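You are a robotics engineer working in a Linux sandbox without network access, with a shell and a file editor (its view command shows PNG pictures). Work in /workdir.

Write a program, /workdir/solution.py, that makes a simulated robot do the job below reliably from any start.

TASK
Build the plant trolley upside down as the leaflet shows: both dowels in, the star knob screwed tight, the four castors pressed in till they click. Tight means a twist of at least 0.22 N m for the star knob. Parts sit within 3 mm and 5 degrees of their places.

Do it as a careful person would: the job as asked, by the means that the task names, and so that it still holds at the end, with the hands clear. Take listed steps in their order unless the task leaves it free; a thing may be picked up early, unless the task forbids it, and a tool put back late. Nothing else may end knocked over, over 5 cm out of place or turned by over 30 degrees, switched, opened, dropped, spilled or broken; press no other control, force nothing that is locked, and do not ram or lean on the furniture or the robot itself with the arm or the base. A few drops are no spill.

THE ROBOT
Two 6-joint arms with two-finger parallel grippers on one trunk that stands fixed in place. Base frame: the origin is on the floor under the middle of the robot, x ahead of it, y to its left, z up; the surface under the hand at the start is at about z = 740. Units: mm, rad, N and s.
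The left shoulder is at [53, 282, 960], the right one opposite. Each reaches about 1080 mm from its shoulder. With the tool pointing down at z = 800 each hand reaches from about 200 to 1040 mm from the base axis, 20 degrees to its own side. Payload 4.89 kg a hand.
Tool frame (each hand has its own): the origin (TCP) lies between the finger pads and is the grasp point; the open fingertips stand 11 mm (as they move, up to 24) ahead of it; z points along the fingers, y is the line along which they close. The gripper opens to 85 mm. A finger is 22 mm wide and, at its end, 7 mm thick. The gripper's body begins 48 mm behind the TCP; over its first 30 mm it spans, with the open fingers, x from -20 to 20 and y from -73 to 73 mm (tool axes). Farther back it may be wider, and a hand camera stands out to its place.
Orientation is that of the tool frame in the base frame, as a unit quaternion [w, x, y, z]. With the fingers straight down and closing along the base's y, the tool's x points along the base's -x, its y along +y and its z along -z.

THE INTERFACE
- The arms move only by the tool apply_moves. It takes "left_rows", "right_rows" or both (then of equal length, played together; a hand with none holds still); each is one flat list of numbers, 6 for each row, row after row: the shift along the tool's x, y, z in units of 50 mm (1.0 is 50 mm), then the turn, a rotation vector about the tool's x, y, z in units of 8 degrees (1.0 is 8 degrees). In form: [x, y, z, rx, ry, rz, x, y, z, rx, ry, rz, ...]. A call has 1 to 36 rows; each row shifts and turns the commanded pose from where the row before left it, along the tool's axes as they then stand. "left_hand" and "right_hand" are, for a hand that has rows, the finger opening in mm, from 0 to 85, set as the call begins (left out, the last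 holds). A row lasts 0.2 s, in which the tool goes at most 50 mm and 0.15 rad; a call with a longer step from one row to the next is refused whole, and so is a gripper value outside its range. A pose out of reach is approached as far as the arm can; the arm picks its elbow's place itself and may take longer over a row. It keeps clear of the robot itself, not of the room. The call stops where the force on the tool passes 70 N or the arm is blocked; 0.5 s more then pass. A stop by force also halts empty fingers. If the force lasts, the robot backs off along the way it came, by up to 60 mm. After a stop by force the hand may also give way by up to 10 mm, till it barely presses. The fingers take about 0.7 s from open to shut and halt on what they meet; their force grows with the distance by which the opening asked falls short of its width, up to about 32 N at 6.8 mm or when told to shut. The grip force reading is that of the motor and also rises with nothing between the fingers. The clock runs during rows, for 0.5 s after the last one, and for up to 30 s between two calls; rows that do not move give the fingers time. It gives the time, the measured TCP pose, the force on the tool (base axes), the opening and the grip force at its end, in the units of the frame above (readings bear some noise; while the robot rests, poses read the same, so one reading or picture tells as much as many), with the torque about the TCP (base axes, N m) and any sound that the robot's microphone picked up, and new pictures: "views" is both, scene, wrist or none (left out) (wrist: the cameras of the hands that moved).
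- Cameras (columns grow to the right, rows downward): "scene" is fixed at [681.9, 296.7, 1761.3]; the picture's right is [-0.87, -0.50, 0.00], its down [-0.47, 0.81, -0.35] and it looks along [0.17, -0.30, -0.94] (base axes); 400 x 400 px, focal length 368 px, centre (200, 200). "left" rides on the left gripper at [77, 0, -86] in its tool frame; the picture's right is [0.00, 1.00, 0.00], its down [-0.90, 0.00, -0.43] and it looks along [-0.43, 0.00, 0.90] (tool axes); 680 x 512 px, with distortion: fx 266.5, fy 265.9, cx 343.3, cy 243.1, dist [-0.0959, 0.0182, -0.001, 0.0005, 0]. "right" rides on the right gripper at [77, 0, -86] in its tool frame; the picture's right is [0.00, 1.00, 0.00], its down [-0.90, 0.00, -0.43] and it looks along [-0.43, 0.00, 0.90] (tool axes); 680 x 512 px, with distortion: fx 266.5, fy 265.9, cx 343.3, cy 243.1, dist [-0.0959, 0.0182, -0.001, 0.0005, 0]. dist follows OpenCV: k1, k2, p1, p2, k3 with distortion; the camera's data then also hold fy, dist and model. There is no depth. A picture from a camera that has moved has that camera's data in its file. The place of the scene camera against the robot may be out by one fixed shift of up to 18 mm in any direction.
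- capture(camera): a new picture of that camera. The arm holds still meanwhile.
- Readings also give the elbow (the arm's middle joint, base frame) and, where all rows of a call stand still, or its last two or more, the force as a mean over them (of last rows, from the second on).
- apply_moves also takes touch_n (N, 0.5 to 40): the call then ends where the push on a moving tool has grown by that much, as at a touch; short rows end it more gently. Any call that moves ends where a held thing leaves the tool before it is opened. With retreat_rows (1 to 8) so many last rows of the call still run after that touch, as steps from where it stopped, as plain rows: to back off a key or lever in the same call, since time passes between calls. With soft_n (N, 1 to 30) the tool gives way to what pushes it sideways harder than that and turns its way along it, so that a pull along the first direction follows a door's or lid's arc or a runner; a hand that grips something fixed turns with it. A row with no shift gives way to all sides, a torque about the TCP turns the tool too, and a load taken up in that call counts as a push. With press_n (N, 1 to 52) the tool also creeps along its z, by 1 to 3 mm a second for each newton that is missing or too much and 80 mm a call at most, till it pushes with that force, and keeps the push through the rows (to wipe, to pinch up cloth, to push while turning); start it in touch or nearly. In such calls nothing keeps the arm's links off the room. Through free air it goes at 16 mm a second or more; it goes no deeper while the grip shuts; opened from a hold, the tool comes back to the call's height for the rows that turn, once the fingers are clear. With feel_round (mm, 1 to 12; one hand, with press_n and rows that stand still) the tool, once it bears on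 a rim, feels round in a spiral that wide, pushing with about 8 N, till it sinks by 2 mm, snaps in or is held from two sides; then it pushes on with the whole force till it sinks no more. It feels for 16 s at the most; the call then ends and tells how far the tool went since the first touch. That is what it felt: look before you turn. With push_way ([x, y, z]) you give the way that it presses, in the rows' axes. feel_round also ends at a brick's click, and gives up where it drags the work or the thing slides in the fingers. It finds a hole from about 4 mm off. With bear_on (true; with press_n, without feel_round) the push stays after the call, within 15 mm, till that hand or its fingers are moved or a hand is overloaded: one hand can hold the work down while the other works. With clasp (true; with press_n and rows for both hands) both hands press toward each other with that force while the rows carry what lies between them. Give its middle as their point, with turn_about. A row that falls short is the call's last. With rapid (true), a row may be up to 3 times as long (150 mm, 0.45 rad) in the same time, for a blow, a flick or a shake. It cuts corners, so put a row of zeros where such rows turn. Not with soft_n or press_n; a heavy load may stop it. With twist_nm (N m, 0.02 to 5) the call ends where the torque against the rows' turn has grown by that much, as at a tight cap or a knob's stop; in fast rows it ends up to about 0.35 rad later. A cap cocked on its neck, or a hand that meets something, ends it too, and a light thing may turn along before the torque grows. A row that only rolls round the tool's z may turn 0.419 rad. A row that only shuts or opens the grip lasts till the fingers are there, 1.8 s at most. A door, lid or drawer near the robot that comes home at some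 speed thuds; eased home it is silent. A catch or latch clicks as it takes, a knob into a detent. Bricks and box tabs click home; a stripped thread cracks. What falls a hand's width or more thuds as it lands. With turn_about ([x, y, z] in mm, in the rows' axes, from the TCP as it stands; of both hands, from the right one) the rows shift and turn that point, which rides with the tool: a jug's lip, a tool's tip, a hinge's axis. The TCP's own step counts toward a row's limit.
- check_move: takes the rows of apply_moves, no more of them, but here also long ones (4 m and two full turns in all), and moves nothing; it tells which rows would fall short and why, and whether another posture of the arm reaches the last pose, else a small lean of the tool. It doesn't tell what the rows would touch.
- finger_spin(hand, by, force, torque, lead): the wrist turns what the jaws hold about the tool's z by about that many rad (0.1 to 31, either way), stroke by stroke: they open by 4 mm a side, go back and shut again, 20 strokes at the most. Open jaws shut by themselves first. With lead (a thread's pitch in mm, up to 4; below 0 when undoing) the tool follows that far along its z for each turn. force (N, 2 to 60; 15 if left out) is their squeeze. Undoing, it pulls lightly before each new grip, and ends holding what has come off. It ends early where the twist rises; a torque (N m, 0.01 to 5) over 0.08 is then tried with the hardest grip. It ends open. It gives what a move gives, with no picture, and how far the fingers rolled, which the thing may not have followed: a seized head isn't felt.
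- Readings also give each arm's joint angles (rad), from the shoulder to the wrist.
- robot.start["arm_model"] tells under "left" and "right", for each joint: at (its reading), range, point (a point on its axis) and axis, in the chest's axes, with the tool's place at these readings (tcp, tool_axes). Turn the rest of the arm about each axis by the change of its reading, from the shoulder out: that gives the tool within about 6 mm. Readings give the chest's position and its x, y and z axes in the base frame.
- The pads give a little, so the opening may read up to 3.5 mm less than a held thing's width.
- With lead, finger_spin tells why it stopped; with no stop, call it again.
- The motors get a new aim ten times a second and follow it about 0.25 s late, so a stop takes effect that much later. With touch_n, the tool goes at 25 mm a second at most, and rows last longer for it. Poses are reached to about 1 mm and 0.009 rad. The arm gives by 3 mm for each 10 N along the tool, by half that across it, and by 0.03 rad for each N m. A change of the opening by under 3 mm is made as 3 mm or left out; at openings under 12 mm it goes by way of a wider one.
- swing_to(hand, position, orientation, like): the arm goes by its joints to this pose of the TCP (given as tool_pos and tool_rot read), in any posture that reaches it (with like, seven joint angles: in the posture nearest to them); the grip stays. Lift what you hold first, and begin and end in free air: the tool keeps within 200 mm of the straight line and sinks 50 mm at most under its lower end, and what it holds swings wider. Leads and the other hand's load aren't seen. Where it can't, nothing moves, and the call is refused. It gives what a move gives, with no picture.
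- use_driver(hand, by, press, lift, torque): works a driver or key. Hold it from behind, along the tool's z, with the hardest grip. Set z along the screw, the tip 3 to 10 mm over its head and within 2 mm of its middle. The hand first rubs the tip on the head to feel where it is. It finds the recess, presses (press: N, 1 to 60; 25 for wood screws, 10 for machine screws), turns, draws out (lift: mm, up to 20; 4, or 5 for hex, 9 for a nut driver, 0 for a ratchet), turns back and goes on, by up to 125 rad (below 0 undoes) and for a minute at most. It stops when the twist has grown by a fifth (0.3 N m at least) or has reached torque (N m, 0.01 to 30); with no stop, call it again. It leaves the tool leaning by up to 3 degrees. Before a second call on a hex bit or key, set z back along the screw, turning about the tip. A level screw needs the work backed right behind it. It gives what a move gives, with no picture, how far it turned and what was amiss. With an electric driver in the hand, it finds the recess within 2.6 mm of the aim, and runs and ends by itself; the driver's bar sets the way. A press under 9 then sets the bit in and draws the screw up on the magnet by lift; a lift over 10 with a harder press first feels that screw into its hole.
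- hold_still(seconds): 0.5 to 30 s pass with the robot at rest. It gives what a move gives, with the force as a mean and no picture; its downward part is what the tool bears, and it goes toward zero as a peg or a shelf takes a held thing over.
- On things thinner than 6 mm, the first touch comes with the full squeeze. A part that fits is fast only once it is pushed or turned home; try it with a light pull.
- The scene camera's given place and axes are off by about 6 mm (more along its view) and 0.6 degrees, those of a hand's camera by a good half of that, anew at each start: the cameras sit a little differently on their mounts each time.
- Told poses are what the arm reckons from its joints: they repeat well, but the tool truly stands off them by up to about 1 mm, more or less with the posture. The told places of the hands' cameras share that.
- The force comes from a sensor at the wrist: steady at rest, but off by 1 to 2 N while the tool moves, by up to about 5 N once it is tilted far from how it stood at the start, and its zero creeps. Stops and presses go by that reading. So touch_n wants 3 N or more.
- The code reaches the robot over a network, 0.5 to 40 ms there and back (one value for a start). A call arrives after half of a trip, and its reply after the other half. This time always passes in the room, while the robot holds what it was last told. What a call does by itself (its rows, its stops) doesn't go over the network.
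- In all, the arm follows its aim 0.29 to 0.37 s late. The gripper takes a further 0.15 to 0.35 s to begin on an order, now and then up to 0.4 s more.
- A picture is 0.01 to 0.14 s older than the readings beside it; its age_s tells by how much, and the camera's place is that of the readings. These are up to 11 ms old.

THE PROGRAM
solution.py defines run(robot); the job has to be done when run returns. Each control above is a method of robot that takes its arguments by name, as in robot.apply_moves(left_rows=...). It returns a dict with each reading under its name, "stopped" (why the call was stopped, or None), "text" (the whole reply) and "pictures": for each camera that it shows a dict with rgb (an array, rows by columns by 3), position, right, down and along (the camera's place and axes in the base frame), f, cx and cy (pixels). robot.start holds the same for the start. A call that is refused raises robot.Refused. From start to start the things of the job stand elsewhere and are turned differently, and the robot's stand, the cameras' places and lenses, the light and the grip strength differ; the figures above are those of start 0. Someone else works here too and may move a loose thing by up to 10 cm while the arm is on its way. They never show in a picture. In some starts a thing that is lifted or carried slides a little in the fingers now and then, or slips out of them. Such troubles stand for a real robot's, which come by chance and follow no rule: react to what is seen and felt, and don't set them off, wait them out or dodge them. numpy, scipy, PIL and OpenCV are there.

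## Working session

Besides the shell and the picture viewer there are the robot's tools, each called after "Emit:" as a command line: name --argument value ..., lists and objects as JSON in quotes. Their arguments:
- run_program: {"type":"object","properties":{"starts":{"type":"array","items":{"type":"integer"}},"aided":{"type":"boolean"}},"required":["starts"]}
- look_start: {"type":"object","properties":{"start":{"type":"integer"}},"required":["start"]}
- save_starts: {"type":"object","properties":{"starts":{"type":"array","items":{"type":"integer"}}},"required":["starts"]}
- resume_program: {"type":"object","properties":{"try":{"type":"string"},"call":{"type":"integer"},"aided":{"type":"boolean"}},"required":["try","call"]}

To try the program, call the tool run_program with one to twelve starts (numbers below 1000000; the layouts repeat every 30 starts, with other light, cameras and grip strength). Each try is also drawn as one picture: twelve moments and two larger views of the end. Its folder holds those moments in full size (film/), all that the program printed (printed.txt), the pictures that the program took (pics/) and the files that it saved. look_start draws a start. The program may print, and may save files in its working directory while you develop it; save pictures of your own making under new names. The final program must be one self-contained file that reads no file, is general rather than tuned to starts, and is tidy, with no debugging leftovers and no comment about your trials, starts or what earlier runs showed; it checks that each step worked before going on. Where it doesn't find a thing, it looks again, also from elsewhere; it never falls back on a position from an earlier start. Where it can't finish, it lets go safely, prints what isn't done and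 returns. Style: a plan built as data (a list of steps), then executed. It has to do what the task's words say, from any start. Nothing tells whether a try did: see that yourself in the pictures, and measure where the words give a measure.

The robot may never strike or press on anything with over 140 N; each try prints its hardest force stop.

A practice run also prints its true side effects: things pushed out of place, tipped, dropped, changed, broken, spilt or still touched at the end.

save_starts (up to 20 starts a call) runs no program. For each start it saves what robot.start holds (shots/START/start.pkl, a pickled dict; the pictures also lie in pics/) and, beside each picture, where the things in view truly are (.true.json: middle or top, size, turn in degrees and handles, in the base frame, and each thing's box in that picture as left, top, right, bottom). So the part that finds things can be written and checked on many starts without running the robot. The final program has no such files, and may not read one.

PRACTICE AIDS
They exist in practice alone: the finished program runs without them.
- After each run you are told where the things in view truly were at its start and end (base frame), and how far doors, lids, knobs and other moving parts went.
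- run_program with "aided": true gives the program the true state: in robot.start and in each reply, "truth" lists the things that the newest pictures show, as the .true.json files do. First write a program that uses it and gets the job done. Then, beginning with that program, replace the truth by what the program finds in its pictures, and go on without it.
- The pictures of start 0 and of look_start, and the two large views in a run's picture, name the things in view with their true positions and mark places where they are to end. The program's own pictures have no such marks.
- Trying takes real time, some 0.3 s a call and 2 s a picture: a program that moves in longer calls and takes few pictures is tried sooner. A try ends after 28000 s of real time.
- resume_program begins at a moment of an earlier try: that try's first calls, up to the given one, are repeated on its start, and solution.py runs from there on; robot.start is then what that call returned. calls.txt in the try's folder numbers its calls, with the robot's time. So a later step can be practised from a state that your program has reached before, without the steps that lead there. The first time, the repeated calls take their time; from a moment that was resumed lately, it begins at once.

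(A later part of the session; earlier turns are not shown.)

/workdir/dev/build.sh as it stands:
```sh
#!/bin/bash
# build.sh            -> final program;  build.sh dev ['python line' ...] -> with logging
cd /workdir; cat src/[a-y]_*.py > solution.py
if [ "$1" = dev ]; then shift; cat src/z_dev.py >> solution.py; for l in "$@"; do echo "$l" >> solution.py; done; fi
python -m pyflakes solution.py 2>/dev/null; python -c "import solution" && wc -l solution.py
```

```bash
cd /workdir && cat src/h_cell.py
```

```text
# ------------------------------------------------------------------ the cell

STIFFNESS = 1.6     # N for each mm that a hand is told to go beyond what it bears on
MISSED = 4.5        # a part that bears so far above its place has missed the hole


class Cell:
    """The two arms, what is known of the table, and the skills that the plan is carried out with."""

    def __init__(self, robot, wanted):
        self.arms = [Arm(robot, side) for side in ("left", "right")]
        self.floor = Floor()
        self.deck, self.loose = None, []
        self.missing = [(kind, None) for kind in wanted]    # with the place where each was last
        self.failures = []

    @property
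    def fitted(self):
        return [self.deck, *self.deck.riders] if self.deck else []

    @property
    def things(self):
        return self.fitted + self.loose

    def part(self, kind):
        return next(thing for thing in self.fitted if thing.kind is kind)

    # ---- moving through free air

    def travel(self, arm, goal, jaws=None):
        """To the goal or as near as the arm reaches, no higher over things than needed.

        An empty hand stops above the goal if things may be in the way there.
        """
        self.floor.furnish([thing for thing in self.things if thing is not arm.load])
        points = hand_points(round(max(arm.gap, jaws or 0)))
        if arm.load:
            points = np.vstack([points, carry(arm.hold, arm.load.shape.points)])
        if arm.deviation() > 1:
            arm.aim = arm.pose
        way = arm.route(goal)
        lifts = np.maximum(self.floor.depth(self.floor.shunned, carry(way, points)) + 10, 0)
        order = np.arange(len(way))
        lifts = (lifts - 6 * np.maximum(np.abs(order[:, None] - order) - 1, 0)).max(1)
        high = arm.drawn_in(np.array([raised(pose, lift) for pose, lift in zip(way, lifts)]))
        clearance = 0 if arm.load else max(self.floor.depth(self.floor.feared, carry(way[-1], points)) + 6, 0)
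        arm.move(*high, raised(way[-1], clearance), jaws=jaws)
        if arm.stopped:
            raise Trouble(f"the {arm.side} arm met something on its way")
        arm.trim(1.3)

    def park(self, arm):
        point = arm.shoulder + [560, 40 * np.sign(arm.shoulder[1]), 70]
        if norm(place(arm.aim) - point) > 20:
            self.travel(arm, shift(point) @ arm.facing(point, 30, 20))

    def make_room_for(self, arm):
        for other in self.arms:
            if other is not arm:
                self.park(other)

    # ---- finding things

    def look_at(self, arm, point, angle, distance):
        """A picture of the point from so far off, with the hand leaning toward it from one side."""
        self.make_room_for(arm)
        self.travel(arm, shift(point) @ arm.facing(point, angle, 32) @ shift(-15, 0, -distance), jaws=None if arm.load else 85)
        return arm.look()

    def look_round(self, arm, point, distance=150):
        return [self.look_at(arm, point, angle, distance + extra) for angle, extra in ((25, 40), (70, 0))]

    def find_deck(self):
        """Its pose, roughly. Of the octagon's eight ways round, the holes tell the right one."""
        for (ahead, aside), arm in product(((800, 130), (850, 400), (600, 0)), self.arms):
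            point = np.array([ahead, aside * np.sign(arm.shoulder[1]), TABLE])
            view = self.look_at(arm, point, 25, 260)
            seat_camera(view)
            found = search(DECK, DECK.rests, [view], point, (400, 450), [], tries=4)
            if found:
                decks = [Thing(DECK, DECK.levelled(found.pose) @ turn(yaw * UP)) for yaw in range(0, 360, 45)]
                for deck in decks:
                    fit([(deck, view)], {deck: [4, 4, 4, 0.05, 0.05, 2]})
                return max(decks, key=lambda deck: deck.support)
        raise Trouble("the deck is nowhere to be seen")

    def calibrate(self):
        """Finds the deck, and fits each camera's mount on it and on the pads."""
        self.deck = deck = self.find_deck()
        for arm in self.arms:
            for back in (30, 0, 70):
                views = self.look_round(arm, deck.at - back * ALONG, 80 + back)
                seat_camera(views[0])
                fit([(thing, view) for view in views for thing in (deck, view.hand)], {deck: [8, 8, 8, 0.01, 0.01, 4]},
                    windows=(12, 9, 6, 4, 3, 2, 2), mount_slack=[2, 2, 2, 0.4, 0.4, 0.4])
                if min(deck.support, views[0].hand.support) > 0.65:
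                    break
            if deck.support < 0.5:
                raise Trouble(f"the {arm.side} camera does not show the deck clearly")

    def follow_deck(self):
        """Finds the deck anew, with what is on it. It is taken to have turned as little as may be."""
        deck, arm = self.deck, min(self.arms, key=lambda arm: arm.load is not None)
        last, results = deck.pose, []
        views = self.look_round(arm, deck.at, 200)
        for _, hunch in [(0, last)] + hunches(DECK, DECK.rests, views, deck.at, (250, 250), [])[:3]:
            yaw = wrap(bearing(hunch[:3, 0]) - bearing(last[:3, 0]), 45)
            deck.pose = shift((place(hunch) - place(last)) * [1, 1, 0]) @ last @ turn(yaw * UP)
            fit([(deck, view) for view in views], {deck: [8, 8, 2, 0.02, 0.02, 5]}, self.things, (12, 9, 6, 4, 3, 2, 2))
            results.append((deck.support, deck.pose))
        support, pose = max(results, key=lambda result: result[0])
        deck.pose = pose if support > 0.5 else last

    def survey(self):
        """Looks over the table for the missing parts, and maps it."""
        deck, views = self.deck, []
        for arm in reversed(self.arms):
            side = np.sign(arm.shoulder[1]) * ACROSS
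            views.append(self.look_at(arm, deck.at + 40 * ALONG + 100 * side, 45, 170))
            views += self.look_round(arm, deck.at - 70 * ALONG + 290 * side)
            views.append(self.look_at(arm, deck.at - 260 * ALONG + 60 * side, 25, 200))
        for any_rest in (False, True):
            self.take_stock(views, deck.at - 120 * ALONG, (300, 560), any_rest)
        self.floor.survey(views, self.things, deck)

    def take_stock(self, views, centre, reach, any_rest=True):
        for entry in list(self.missing):
            kind = entry[0]
            thing = search(kind, kind.rests if any_rest else kind.rests[:1], views, centre, reach, self.things)
            if thing:
                self.missing = [other for other in self.missing if other is not entry]
                self.loose.append(thing)

    def lose(self, thing):
        self.loose.remove(thing)
        self.missing.append((thing.kind, thing.at))

    def loose_parts(self, kind):
        """The loose parts of a kind. What went missing is looked for where it was last, then everywhere."""
        for last in [last for _, last in self.missing if last is not None]:
            point = np.r_[last[:2], self.deck.at[2]]
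            for arm in sorted(self.arms, key=lambda arm: norm(arm.shoulder - point)):
                if any(other is last for _, other in self.missing):
                    self.take_stock(self.look_round(arm, point), point, (220, 220))
        self.missing = [(lost, None) for lost, _ in self.missing]
        if not any(thing.kind is kind for thing in self.loose):
            self.survey()
        things = [thing for thing in self.loose if thing.kind is kind]
        if not things:
            raise Trouble(f"no {kind.name} is to be seen")
        return things

    # ---- taking and leaving

    def grasp(self, transfer):
        arm, thing, grip = transfer.arm, transfer.thing, transfer.grip
        self.make_room_for(arm)
        thing.pose, views = transfer.start, []
        for back, up in ((60, 65), (0, 45)):
            tool = thing.pose @ grip.approach
            self.travel(arm, shift(up * UP - back * unit(tool[:3, 2] * [1, 1, 0])) @ tool, jaws=85)
            views.append(arm.look())
        start = thing.pose
        locate(thing, views, self.things)
        latest = Thing(thing.kind, thing.pose)
        fit([(latest, views[-1])], {latest: [0.5] * 6}, [other for other in self.things if other is not thing])
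        if min(thing.support, latest.support) < 0.4:
            thing.pose = start
            self.lose(thing)
            raise Trouble(f"the {thing.kind.name} is not where it was")
        tool = thing.pose @ grip.approach
        if not arm.reaches(tool):
            raise Trouble(f"the {thing.kind.name} lies out of reach of that grip")
        self.failures.append(tool)
        arm.move(raised(tool, 32), jaws=grip.opening)
        arm.trim()
        arm.move(raised(tool, 6), step=4, touch_n=8, rest=0)
        if not arm.stopped:
            arm.move(tool, step=3, touch_n=8)
        if norm(place(arm.pose) - place(tool)) > 2.5:
            self.withdraw(arm)
            raise Trouble(f"the hand met something above the {thing.kind.name}")
        arm.move(wait=2, jaws=0)
        if not -3.5 < arm.gap - grip.width < (2 if transfer.final else 5):
            self.let_go(arm, grip)
            self.lose(thing)
            raise Trouble(f"the fingers did not get the {thing.kind.name} as meant")
        self.failures.pop()
        error = inverse(arm.pose) @ tool
        arm.hold = shift(place(error) * [1, 0, 1]) @ turn(turn_of(error) * ACROSS) @ inverse(grip.tool)
        arm.load, arm.grip, arm.origin = thing, grip, arm.pose @ arm.hold

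    def holds_fast(self, arm):
        """Tries with a light pull whether the held part is fast to the work."""
        level = raised(arm.aim, arm.push)
        arm.move(level)
        idle = arm.force[2]
        arm.move(raised(level, 4), step=4)
        pull = idle - arm.force[2]
        arm.move(level, step=4)
        return pull > 3

    def withdraw(self, arm, height=50):
        arm.move(*arm.drawn_in(np.array([raised(arm.pose, height * share) for share in (0.5, 1)])), step=20)

    def let_go(self, arm, grip):
        arm.load = None
        arm.move(arm.aim @ shift(-20 * UP), wait=4, jaws=grip.opening, step=10, rest=0)
        self.withdraw(arm, 35)

    def check_hold(self, arm, view):
        """Sees whether the held thing has slid in the fingers."""
        thing = arm.load
        for _ in range(2):
            refine(thing, [view], [4, 0.2, 4, 0.1, 5, 0.15], [])
        slid, support = thing.pose, thing.support
        thing.pose = arm.pose @ arm.hold
        refine(thing, [view], [0.5, 0.2, 0.5, 0.1, 0.3, 0.15], [])
        if support > max(thing.support + 0.06, 0.4):
            thing.pose, thing.support = slid, support
        arm.hold = inverse(arm.pose) @ thing.pose

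    def lower(self, arm, tool, feels=2):
        """Straight down till the load bears, feeling for the hole if that is early. Returns how far short it ends."""
        def short():
            return place(arm.pose)[2] - place(tool)[2]

        arm.move(raised(tool, -3), step=3, touch_n=5)
        for _ in range(feels):
            if short() > MISSED:
                before = short()
                arm.move(raised(arm.aim, -2), step=2, rest=0)
                arm.move(rest=5, press_n=8, feel_round=4, push_way=(-UP @ arm.aim[:3, :3]).tolist())
                arm.aim = raised(arm.pose, -8 / STIFFNESS)
                if short() > before - 3:
                    break
                if short() > MISSED:
                    arm.move(raised(arm.aim, -short() - 3), step=3, touch_n=5)
        return short()

    def lay_down(self, arm, pose):
        self.travel(arm, raised(pose, 22) @ inverse(arm.hold))
        self.check_hold(arm, arm.look())
        arm.move(raised(pose, 22) @ inverse(arm.hold))
        arm.trim()
        self.lower(arm, pose @ inverse(arm.hold), feels=int(pose is arm.origin))
        arm.ease()
        arm.load.pose = arm.load.kind.levelled(arm.load.pose)
        self.let_go(arm, arm.grip)

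    def recover(self):
        """After trouble: notes what was dropped, puts back what is still held and lifts the hands."""
        for arm in self.arms:
            if arm.load:
                try:
                    self.withdraw(arm, 30)
                    self.lay_down(arm, arm.origin)
                except Trouble as trouble:
                    print(trouble)
                    self.let_go(arm, arm.grip)
            while arm.dropped:
                self.lose(arm.dropped.pop())
                self.withdraw(arm, 30)

    # ---- fitting

    def offer(self, arm, step, work, seat):
        """Brings the held part into its place, seat being its pose in the work's axes, without force."""
        def tool(height):
            return raised(work.pose @ seat @ inverse(arm.hold), height)

        def look():
            view = arm.look()
            self.check_hold(arm, view)
            refine(self.deck, [view], [3, 3, 1, 0.01, 0.01, 2.6], self.things)
            if work is not self.deck:
                refine(work, [view], [0.3, 0.3, 0.05, 0.01, 0.01, 0.2], self.things)
            return self.deck.support

        for _ in range(3):
            self.travel(arm, shift(-45 * unit(tool(0)[:3, 2] * [1, 1, 0])) @ tool(step.entry + 25))
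            if look() < 0.4:
                self.follow_deck()
                continue
            self.travel(arm, tool(step.entry + 8))
            look()
            if not arm.reaches(tool(0)):
                break
            arm.move(tool(step.entry + 4))
            arm.trim()
            short = self.lower(arm, tool(step.rest))
            if short <= MISSED:
                return
            self.withdraw(arm, step.entry + 20 - short)
        raise Trouble(f"the {arm.load.kind.name} does not go in")

    def press(self, arm, force, until=None):
        """Pushes straight down with up to so much force, or till the sound until is heard, and eases off."""
        arm.heard = ""
        for share in (0.8, 1, 1):
            more = share * force / STIFFNESS - arm.push
            if more > 1.5 and not (until and until in arm.heard):
                arm.move(raised(arm.aim, -more), step=4)
        arm.ease()

    def push_home(self, arm, home):
        self.press(arm, 12)

    def click_in(self, arm, home):
        self.press(arm, 33, until="snap")
        if "snap" not in arm.heard and not self.holds_fast(arm):
            raise Trouble(f"the {arm.load.kind.name} did not click")

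    def screw_tight(self, arm, home, pitch=1.25):
        """Turns the held knob clockwise, stroke by stroke, till it pries the jaws apart or holds the wrist back.

        Either takes about 0.5 N m. Each stroke begins with the hand as it grips the knob in the pose home.
        """
        knob, grip, stroke = arm.load, arm.grip, arm.load.kind.stroke
        axis, start = knob.at, raised(arm.aim, arm.push)

        def arc(first, last, push=0.0):
            return [raised(turn_about(axis, -angle * UP) @ start, -push - angle * pitch / 360)
                    for angle in np.linspace(first, last, 1 + int(np.ceil(abs(last - first) / 7.5)))[1:]]

        def turned(pose):
            return -turn_of(pose @ inverse(start))[2]

        if not self.holds_fast(arm):
            arm.move(*arc(0, stroke, push=4))
            if not self.holds_fast(arm):
                arm.move(*arc(stroke, 0, push=-6))
                raise Trouble("the thread did not take")
        start = shift(knob.at - place(home)) @ home @ grip.tool
        arm.load, snug = None, arm.gap
        for _ in range(60):
            arm.move(*arc(turned(arm.aim), 0), wait=5, jaws=grip.opening)
            arm.trim(1.2)
            arm.move(*arc(0, stroke), wait=5, jaws=0, twist_nm=0.45)
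            snug = min(snug, arm.gap)
            if arm.gap < grip.width - 4:
                break
            angle, lags, signs = turned(arm.pose) if arm.stopped else stroke, [], 0
            while angle < stroke + 5 and (lags or arm.stopped or snug + 0.6 < arm.gap):
                arm.move(*arc(angle, angle + 2.5))
                angle += 2.5
                lags.append(angle - turned(arm.pose))
                signs = signs + 1 if arm.gap > snug + 0.25 or lags[-1] > lags[0] + 1.2 else 0
                if signs == 2:
                    arm.move(*arc(angle, angle - 1))
                    knob.pose = arm.pose @ inverse(grip.tool)
                    return
            start = raised(start, -stroke * pitch / 360)
        self.let_go(arm, grip)
        raise Trouble("the star knob does not come tight")

    def confirm(self, arm, step, thing, work, seat):
        """Lets go and sees that the part sits in its place. If it was felt to be fast, only its height is in doubt."""
        self.let_go(arm, arm.grip)
        views = []
        for back in (0, 60):
            self.travel(arm, shift(-back * unit(arm.aim[:3, 2] * [1, 1, 0])) @ arm.aim, jaws=85)
            views.append(arm.look())
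        refine(self.deck, views, [2, 2, 1, 0.01, 0.01, 2.6], self.things)
        locate(thing, views, self.things)
        foot = shift(thing.kind.foot)
        error = inverse(work.pose @ seat @ foot) @ thing.pose @ foot
        aside, above = norm(place(error)[:2]), place(error)[2]
        askew = norm(turn_of(error)) if len(thing.kind.yaws) == 2 else tilt_of(error)
        if step.rest:
            if thing.support > 0.55 and above > 4:
                raise Trouble(f"the {thing.kind.name} stands {above:.1f} mm above its place")
        elif thing.support < 0.4:
            self.lose(thing)
            raise Trouble(f"the {thing.kind.name} is not seen in its place")
        elif max(aside, above) > 2.8 or askew > 4.5:
            raise Trouble(f"the {thing.kind.name} sits {max(aside, above):.1f} mm and {askew:.0f} degrees off its place")
        thing.pose = work.pose @ seat @ foot @ turn(bearing(error[:3, 0]) * UP) @ inverse(foot)
        self.loose.remove(thing)
        self.deck.take_on(thing)

    def fit_part(self, step, onto, spot):
        self.failures = []
        for _ in range(12):
            try:
                things, work = self.loose_parts(step.kind), self.part(onto)
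                goal = work.pose @ shift(spot) @ turn(step.yaw * UP)
                there = [thing for thing in things if norm(thing.at - place(goal)) < thing.shape.radius + 10]
                transfer = best_transfer(self.arms, there or things, goal, self.floor, self.things, self.failures)
                if not transfer:
                    self.lose((there or things)[0])
                    raise Trouble(f"no hand reaches the {step.kind.name}")
                arm, seat = transfer.arm, inverse(work.pose) @ transfer.end
                self.grasp(transfer)
                if not (there and step.rest and self.holds_fast(arm)):
                    arm.move(raised(arm.aim, 20), step=8, rest=0)
                    if not transfer.final:
                        self.lay_down(arm, transfer.end)
                        continue
                    self.offer(arm, step, work, seat)
                step.fasten(self, arm, work.pose @ seat)
                return self.confirm(arm, step, transfer.thing, work, seat)
            except Trouble as trouble:
                print(f"{step.name}: {trouble}")
                self.recover()
        raise Trouble("it failed too often")

    def carry_out(self, step):
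        """Fills the step's places, the farthest first."""
        for onto, spot in sorted(step.places, key=lambda entry: -norm((self.part(entry[0]).pose @ shift(entry[1]))[:2, 3])):
            self.fit_part(step, onto, spot)
```

```bash
cd /workdir && dev/build.sh dev
```

```text
1513 solution.py
```

Emit:
run_program --starts '[12,16,17,21,22,23]' --aided true

```text
start 12: the program ran to its end; ended at 920 s after 422 calls; force stops 0; side effects: none; picture: runs/027_start12/film.png
truly, at the start (base frame, mm): lower batten middle [935.0, 302.0, 774.0], turned 0.0 degrees; upper batten middle [935.0, 388.0, 774.0], turned 0.0 degrees; locating dowel middle [840.0, 230.0, 768.0], turned -90.0 degrees; locating dowel middle [900.0, 230.0, 768.0], turned -90.0 degrees; star knob middle [850.0, -130.0, 766.0], turned 0.0 degrees; stem castor middle [845.0, -224.0, 790.0], turned -90.0 degrees; stem castor middle [845.0, -309.0, 790.0], turned -90.0 degrees; stem castor middle [925.0, -224.0, 790.0], turned -90.0 degrees; stem castor middle [925.0, -309.0, 790.0], turned -90.0 degrees
truly, at the end (base frame, mm): lower batten middle [966.0, 40.0, 779.0], turned -93.0 degrees; upper batten middle [966.0, 40.0, 779.0], turned -4.0 degrees; locating dowel middle [968.0, 100.0, 773.0], turned -108.0 degrees; star knob middle [965.0, 40.0, 799.0], turned -12.0 degrees; stem castor middle [1073.0, 29.0, 806.0], turned -29.0 degrees; stem castor middle [959.0, -68.0, 806.0], turned -98.0 degrees; stem castor middle [858.0, 50.0, 806.0], turned 156.0 degrees; stem castor middle [964.0, 134.0, 806.0], turned -138.0 degrees; seat cover middle [962.0, -519.0, 798.0], its own corners [[832.0, -636.0, 799.0], [1080.0, -641.0, 799.0], [1087.0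, -409.0, 799.0], [839.0, -404.0, 799.0]], 100% lying open; stool seat board middle [960.0, -520.0, 789.0], turned 0.0 degrees
truly, parts that move: island right top drawer slides from 0 (shut) to 351 (open) mm: 0 at the start, 0 to 0 on the way, 0 at the end
press in the castors: the castor does not go in
press in the castors: the castor is not where it was
calls 422 views 79 cpu 111

start 16: the program ran to its end; ended at 909 s after 386 calls; force stops 0; side effects: none; picture: runs/027_start16/film.png
truly, at the start (base frame, mm): lower batten middle [935.0, 302.0, 774.0], turned 0.0 degrees; upper batten middle [935.0, 388.0, 774.0], turned 0.0 degrees; locating dowel middle [840.0, 230.0, 768.0], turned -90.0 degrees; locating dowel middle [900.0, 230.0, 768.0], turned -90.0 degrees; star knob middle [850.0, -130.0, 766.0], turned 0.0 degrees; stem castor middle [845.0, -224.0, 790.0], turned -90.0 degrees; stem castor middle [845.0, -309.0, 790.0], turned -90.0 degrees; stem castor middle [925.0, -224.0, 790.0], turned -90.0 degrees; stem castor middle [925.0, -309.0, 790.0], turned -90.0 degrees
truly, at the end (base frame, mm): lower batten middle [965.0, 39.0, 779.0], turned -92.0 degrees; upper batten middle [965.0, 40.0, 779.0], turned -2.0 degrees; locating dowel middle [967.0, 100.0, 773.0], turned -106.0 degrees; locating dowel middle [963.0, -20.0, 773.0], turned -106.0 degrees; star knob middle [965.0, 40.0, 799.0], turned -7.0 degrees; stem castor middle [1072.0, 32.0, 806.0], turned -32.0 degrees; stem castor middle [960.0, -69.0, 806.0], turned -98.0 degrees; stem castor middle [962.0, 133.0, 806.0], turned -137.0 degrees; stem castor middle [870.0, 50.0, 806.0], turned 52.0 degrees; seat cover middle [962.0, -519.0, 798.0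], its own corners [[832.0, -636.0, 799.0], [1080.0, -641.0, 799.0], [1087.0, -409.0, 799.0], [839.0, -404.0, 799.0]], 100% lying open; stool seat board middle [960.0, -520.0, 789.0], turned 0.0 degrees
truly, parts that move: island right top drawer slides from 0 (shut) to 351 (open) mm: 0 at the start, 0 to 0 on the way, 0 at the end
press in the castors: the castor slipped out of the fingers
calls 386 views 71 cpu 100

start 17: the program ran to its end; ended at 829 s after 362 calls; force stops 0; side effects: none; picture: runs/027_start17/film.png
truly, at the start (base frame, mm): lower batten middle [935.0, 302.0, 774.0], turned 0.0 degrees; upper batten middle [935.0, 388.0, 774.0], turned 0.0 degrees; locating dowel middle [840.0, 230.0, 768.0], turned -90.0 degrees; locating dowel middle [900.0, 230.0, 768.0], turned -90.0 degrees; star knob middle [850.0, -130.0, 766.0], turned 0.0 degrees; stem castor middle [845.0, -224.0, 790.0], turned -90.0 degrees; stem castor middle [845.0, -309.0, 790.0], turned -90.0 degrees; stem castor middle [925.0, -224.0, 790.0], turned -90.0 degrees; stem castor middle [925.0, -309.0, 790.0], turned -90.0 degrees; trolley deck middle [965.0, 40.0, 776.0], turned -90.0 degrees
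truly, at the end (base frame, mm): lower batten middle [965.0, 40.0, 779.0], turned -94.0 degrees; upper batten middle [965.0, 40.0, 779.0], turned -4.0 degrees; locating dowel middle [968.0, 100.0, 773.0], turned -108.0 degrees; star knob middle [965.0, 40.0, 799.0], turned -13.0 degrees; stem castor middle [1072.0, 29.0, 806.0], turned -33.0 degrees; stem castor middle [867.0, 39.0, 806.0], turned -78.0 degrees; stem castor middle [965.0, 135.0, 806.0], turned -139.0 degrees; stem castor middle [957.0, -68.0, 806.0], turned -98.0 degrees; seat cover middle [962.0, -519.0, 798.0], its own corners [[832.0, -636.0, 799.0], [1080.0, -641.0, 799.0], [1087.0, -409.0, 799.0], [839.0, -404.0, 799.0]], 100% lying open; stool seat board middle [960.0, -520.0, 789.0], turned 0.0 degrees
truly, parts that move: island right top drawer slides from 0 (shut) to 351 (open) mm: 0 at the start, 0 to 0 on the way, 0 at the end
calls 362 views 67 cpu 94

start 21: the program ran to its end; ended at 844 s after 367 calls; force stops 0; side effects: none; picture: runs/027_start21/film.png
truly, at the start (base frame, mm): lower batten middle [935.0, 302.0, 774.0], turned 0.0 degrees; upper batten middle [935.0, 388.0, 774.0], turned 0.0 degrees; locating dowel middle [840.0, 230.0, 768.0], turned -90.0 degrees; locating dowel middle [900.0, 230.0, 768.0], turned -90.0 degrees; star knob middle [850.0, -130.0, 766.0], turned 0.0 degrees; stem castor middle [845.0, -224.0, 790.0], turned -90.0 degrees; stem castor middle [845.0, -309.0, 790.0], turned -90.0 degrees; stem castor middle [925.0, -224.0, 790.0], turned -90.0 degrees; stem castor middle [925.0, -309.0, 790.0], turned -90.0 degrees; seat cover middle [962.0, -519.0, 798.0], its own corners [[832.0, -636.0, 799.0], [1080.0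, -641.0, 799.0], [1087.0, -409.0, 799.0], [839.0, -404.0, 799.0]], 100% lying open; stool seat board middle [960.0, -520.0, 789.0], turned 0.0 degrees; trolley deck middle [965.0, 40.0, 776.0], turned -90.0 degrees; trolley kit board middle [965.0, 40.0, 756.0], turned -90.0 degrees
truly, at the end (base frame, mm): lower batten middle [965.0, 39.0, 779.0], turned -91.0 degrees; upper batten middle [966.0, 39.0, 779.0], turned -1.0 degrees; locating dowel middle [967.0, 100.0, 773.0], turned -106.0 degrees; locating dowel middle [963.0, -20.0, 773.0], turned -107.0 degrees; star knob middle [965.0, 40.0, 799.0], turned -8.0 degrees; stem castor middle [1073.0, 33.0, 806.0], turned -32.0 degrees; stem castor middle [867.0, 33.0, 806.0], turned -81.0 degrees; stem castor middle [962.0, 133.0, 806.0], turned -136.0 degrees; stem castor middle [961.0, -69.0, 806.0], turned -102.0 degrees; seat cover middle [962.0, -519.0, 798.0], its own corners [[832.0, -636.0, 799.0], [1080.0, -641.0, 799.0], [1087.0, -409.0, 799.0], [839.0, -404.0, 799.0]], 100% lying open; stool seat board middle [960.0, -520.0, 789.0], turned 0.0 degrees
truly, parts that move: island right top drawer slides from 0 (shut) to 351 (open) mm: 0 at the start, 0 to 0 on the way, 0 at the end
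calls 367 views 67 cpu 98

start 22: the program ran to its end; ended at 816 s after 366 calls; force stops 0; side effects: none; picture: runs/027_start22/film.png
truly, at the start (base frame, mm): lower batten middle [935.0, 302.0, 774.0], turned 0.0 degrees; upper batten middle [935.0, 388.0, 774.0], turned 0.0 degrees; locating dowel middle [840.0, 230.0, 768.0], turned -90.0 degrees; locating dowel middle [900.0, 230.0, 768.0], turned -90.0 degrees; star knob middle [850.0, -130.0, 766.0], turned 0.0 degrees; stem castor middle [845.0, -224.0, 790.0], turned -90.0 degrees; stem castor middle [845.0, -309.0, 790.0], turned -90.0 degrees; stem castor middle [925.0, -224.0, 790.0], turned -90.0 degrees; stem castor middle [925.0, -309.0, 790.0], turned -90.0 degrees
truly, at the end (base frame, mm): lower batten middle [965.0, 40.0, 779.0], turned -92.0 degrees; upper batten middle [965.0, 40.0, 779.0], turned -3.0 degrees; locating dowel middle [967.0, 100.0, 773.0], turned -102.0 degrees; star knob middle [965.0, 40.0, 799.0], turned -13.0 degrees; stem castor middle [1072.0, 30.0, 806.0], turned -32.0 degrees; stem castor middle [867.0, 36.0, 806.0], turned -78.0 degrees; stem castor middle [962.0, 134.0, 806.0], turned -137.0 degrees; stem castor middle [961.0, -69.0, 806.0], turned -98.0 degrees; seat cover middle [962.0, -519.0, 798.0], its own corners [[832.0, -636.0, 799.0], [1080.0, -641.0, 799.0], [1087.0, -409.0, 799.0], [839.0, -404.0, 799.0]], 100% lying open; stool seat board middle [960.0, -520.0, 789.0], turned 0.0 degrees
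truly, parts that move: island right top drawer slides from 0 (shut) to 351 (open) mm: 0 at the start, 0 to 0 on the way, 0 at the end
calls 366 views 67 cpu 92

start 23: the program ran to its end; ended at 824 s after 365 calls; force stops 0; side effects: none; picture: runs/027_start23/film.png
truly, at the start (base frame, mm): lower batten middle [935.0, 302.0, 774.0], turned 0.0 degrees; upper batten middle [935.0, 388.0, 774.0], turned 0.0 degrees; locating dowel middle [840.0, 230.0, 768.0], turned -90.0 degrees; locating dowel middle [900.0, 230.0, 768.0], turned -90.0 degrees; star knob middle [850.0, -130.0, 766.0], turned 0.0 degrees; stem castor middle [845.0, -224.0, 790.0], turned -90.0 degrees; stem castor middle [845.0, -309.0, 790.0], turned -90.0 degrees; stem castor middle [925.0, -224.0, 790.0], turned -90.0 degrees; stem castor middle [925.0, -309.0, 790.0], turned -90.0 degrees
truly, at the end (base frame, mm): lower batten middle [965.0, 39.0, 779.0], turned -93.0 degrees; upper batten middle [965.0, 39.0, 779.0], turned -2.0 degrees; locating dowel middle [967.0, 100.0, 773.0], turned -103.0 degrees; star knob middle [965.0, 40.0, 799.0], turned -12.0 degrees; stem castor middle [1072.0, 30.0, 806.0], turned -32.0 degrees; stem castor middle [867.0, 35.0, 806.0], turned -77.0 degrees; stem castor middle [963.0, 133.0, 806.0], turned -138.0 degrees; stem castor middle [959.0, -69.0, 806.0], turned -97.0 degrees; seat cover middle [962.0, -519.0, 798.0], its own corners [[832.0, -636.0, 799.0], [1080.0, -641.0, 799.0], [1087.0, -409.0, 799.0], [839.0, -404.0, 799.0]], 100% lying open; stool seat board middle [960.0, -520.0, 789.0], turned 0.0 degrees
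truly, parts that move: island right top drawer slides from 0 (shut) to 351 (open) mm: 0 at the start, 0 to 0 on the way, 0 at the end
calls 365 views 67 cpu 92
```

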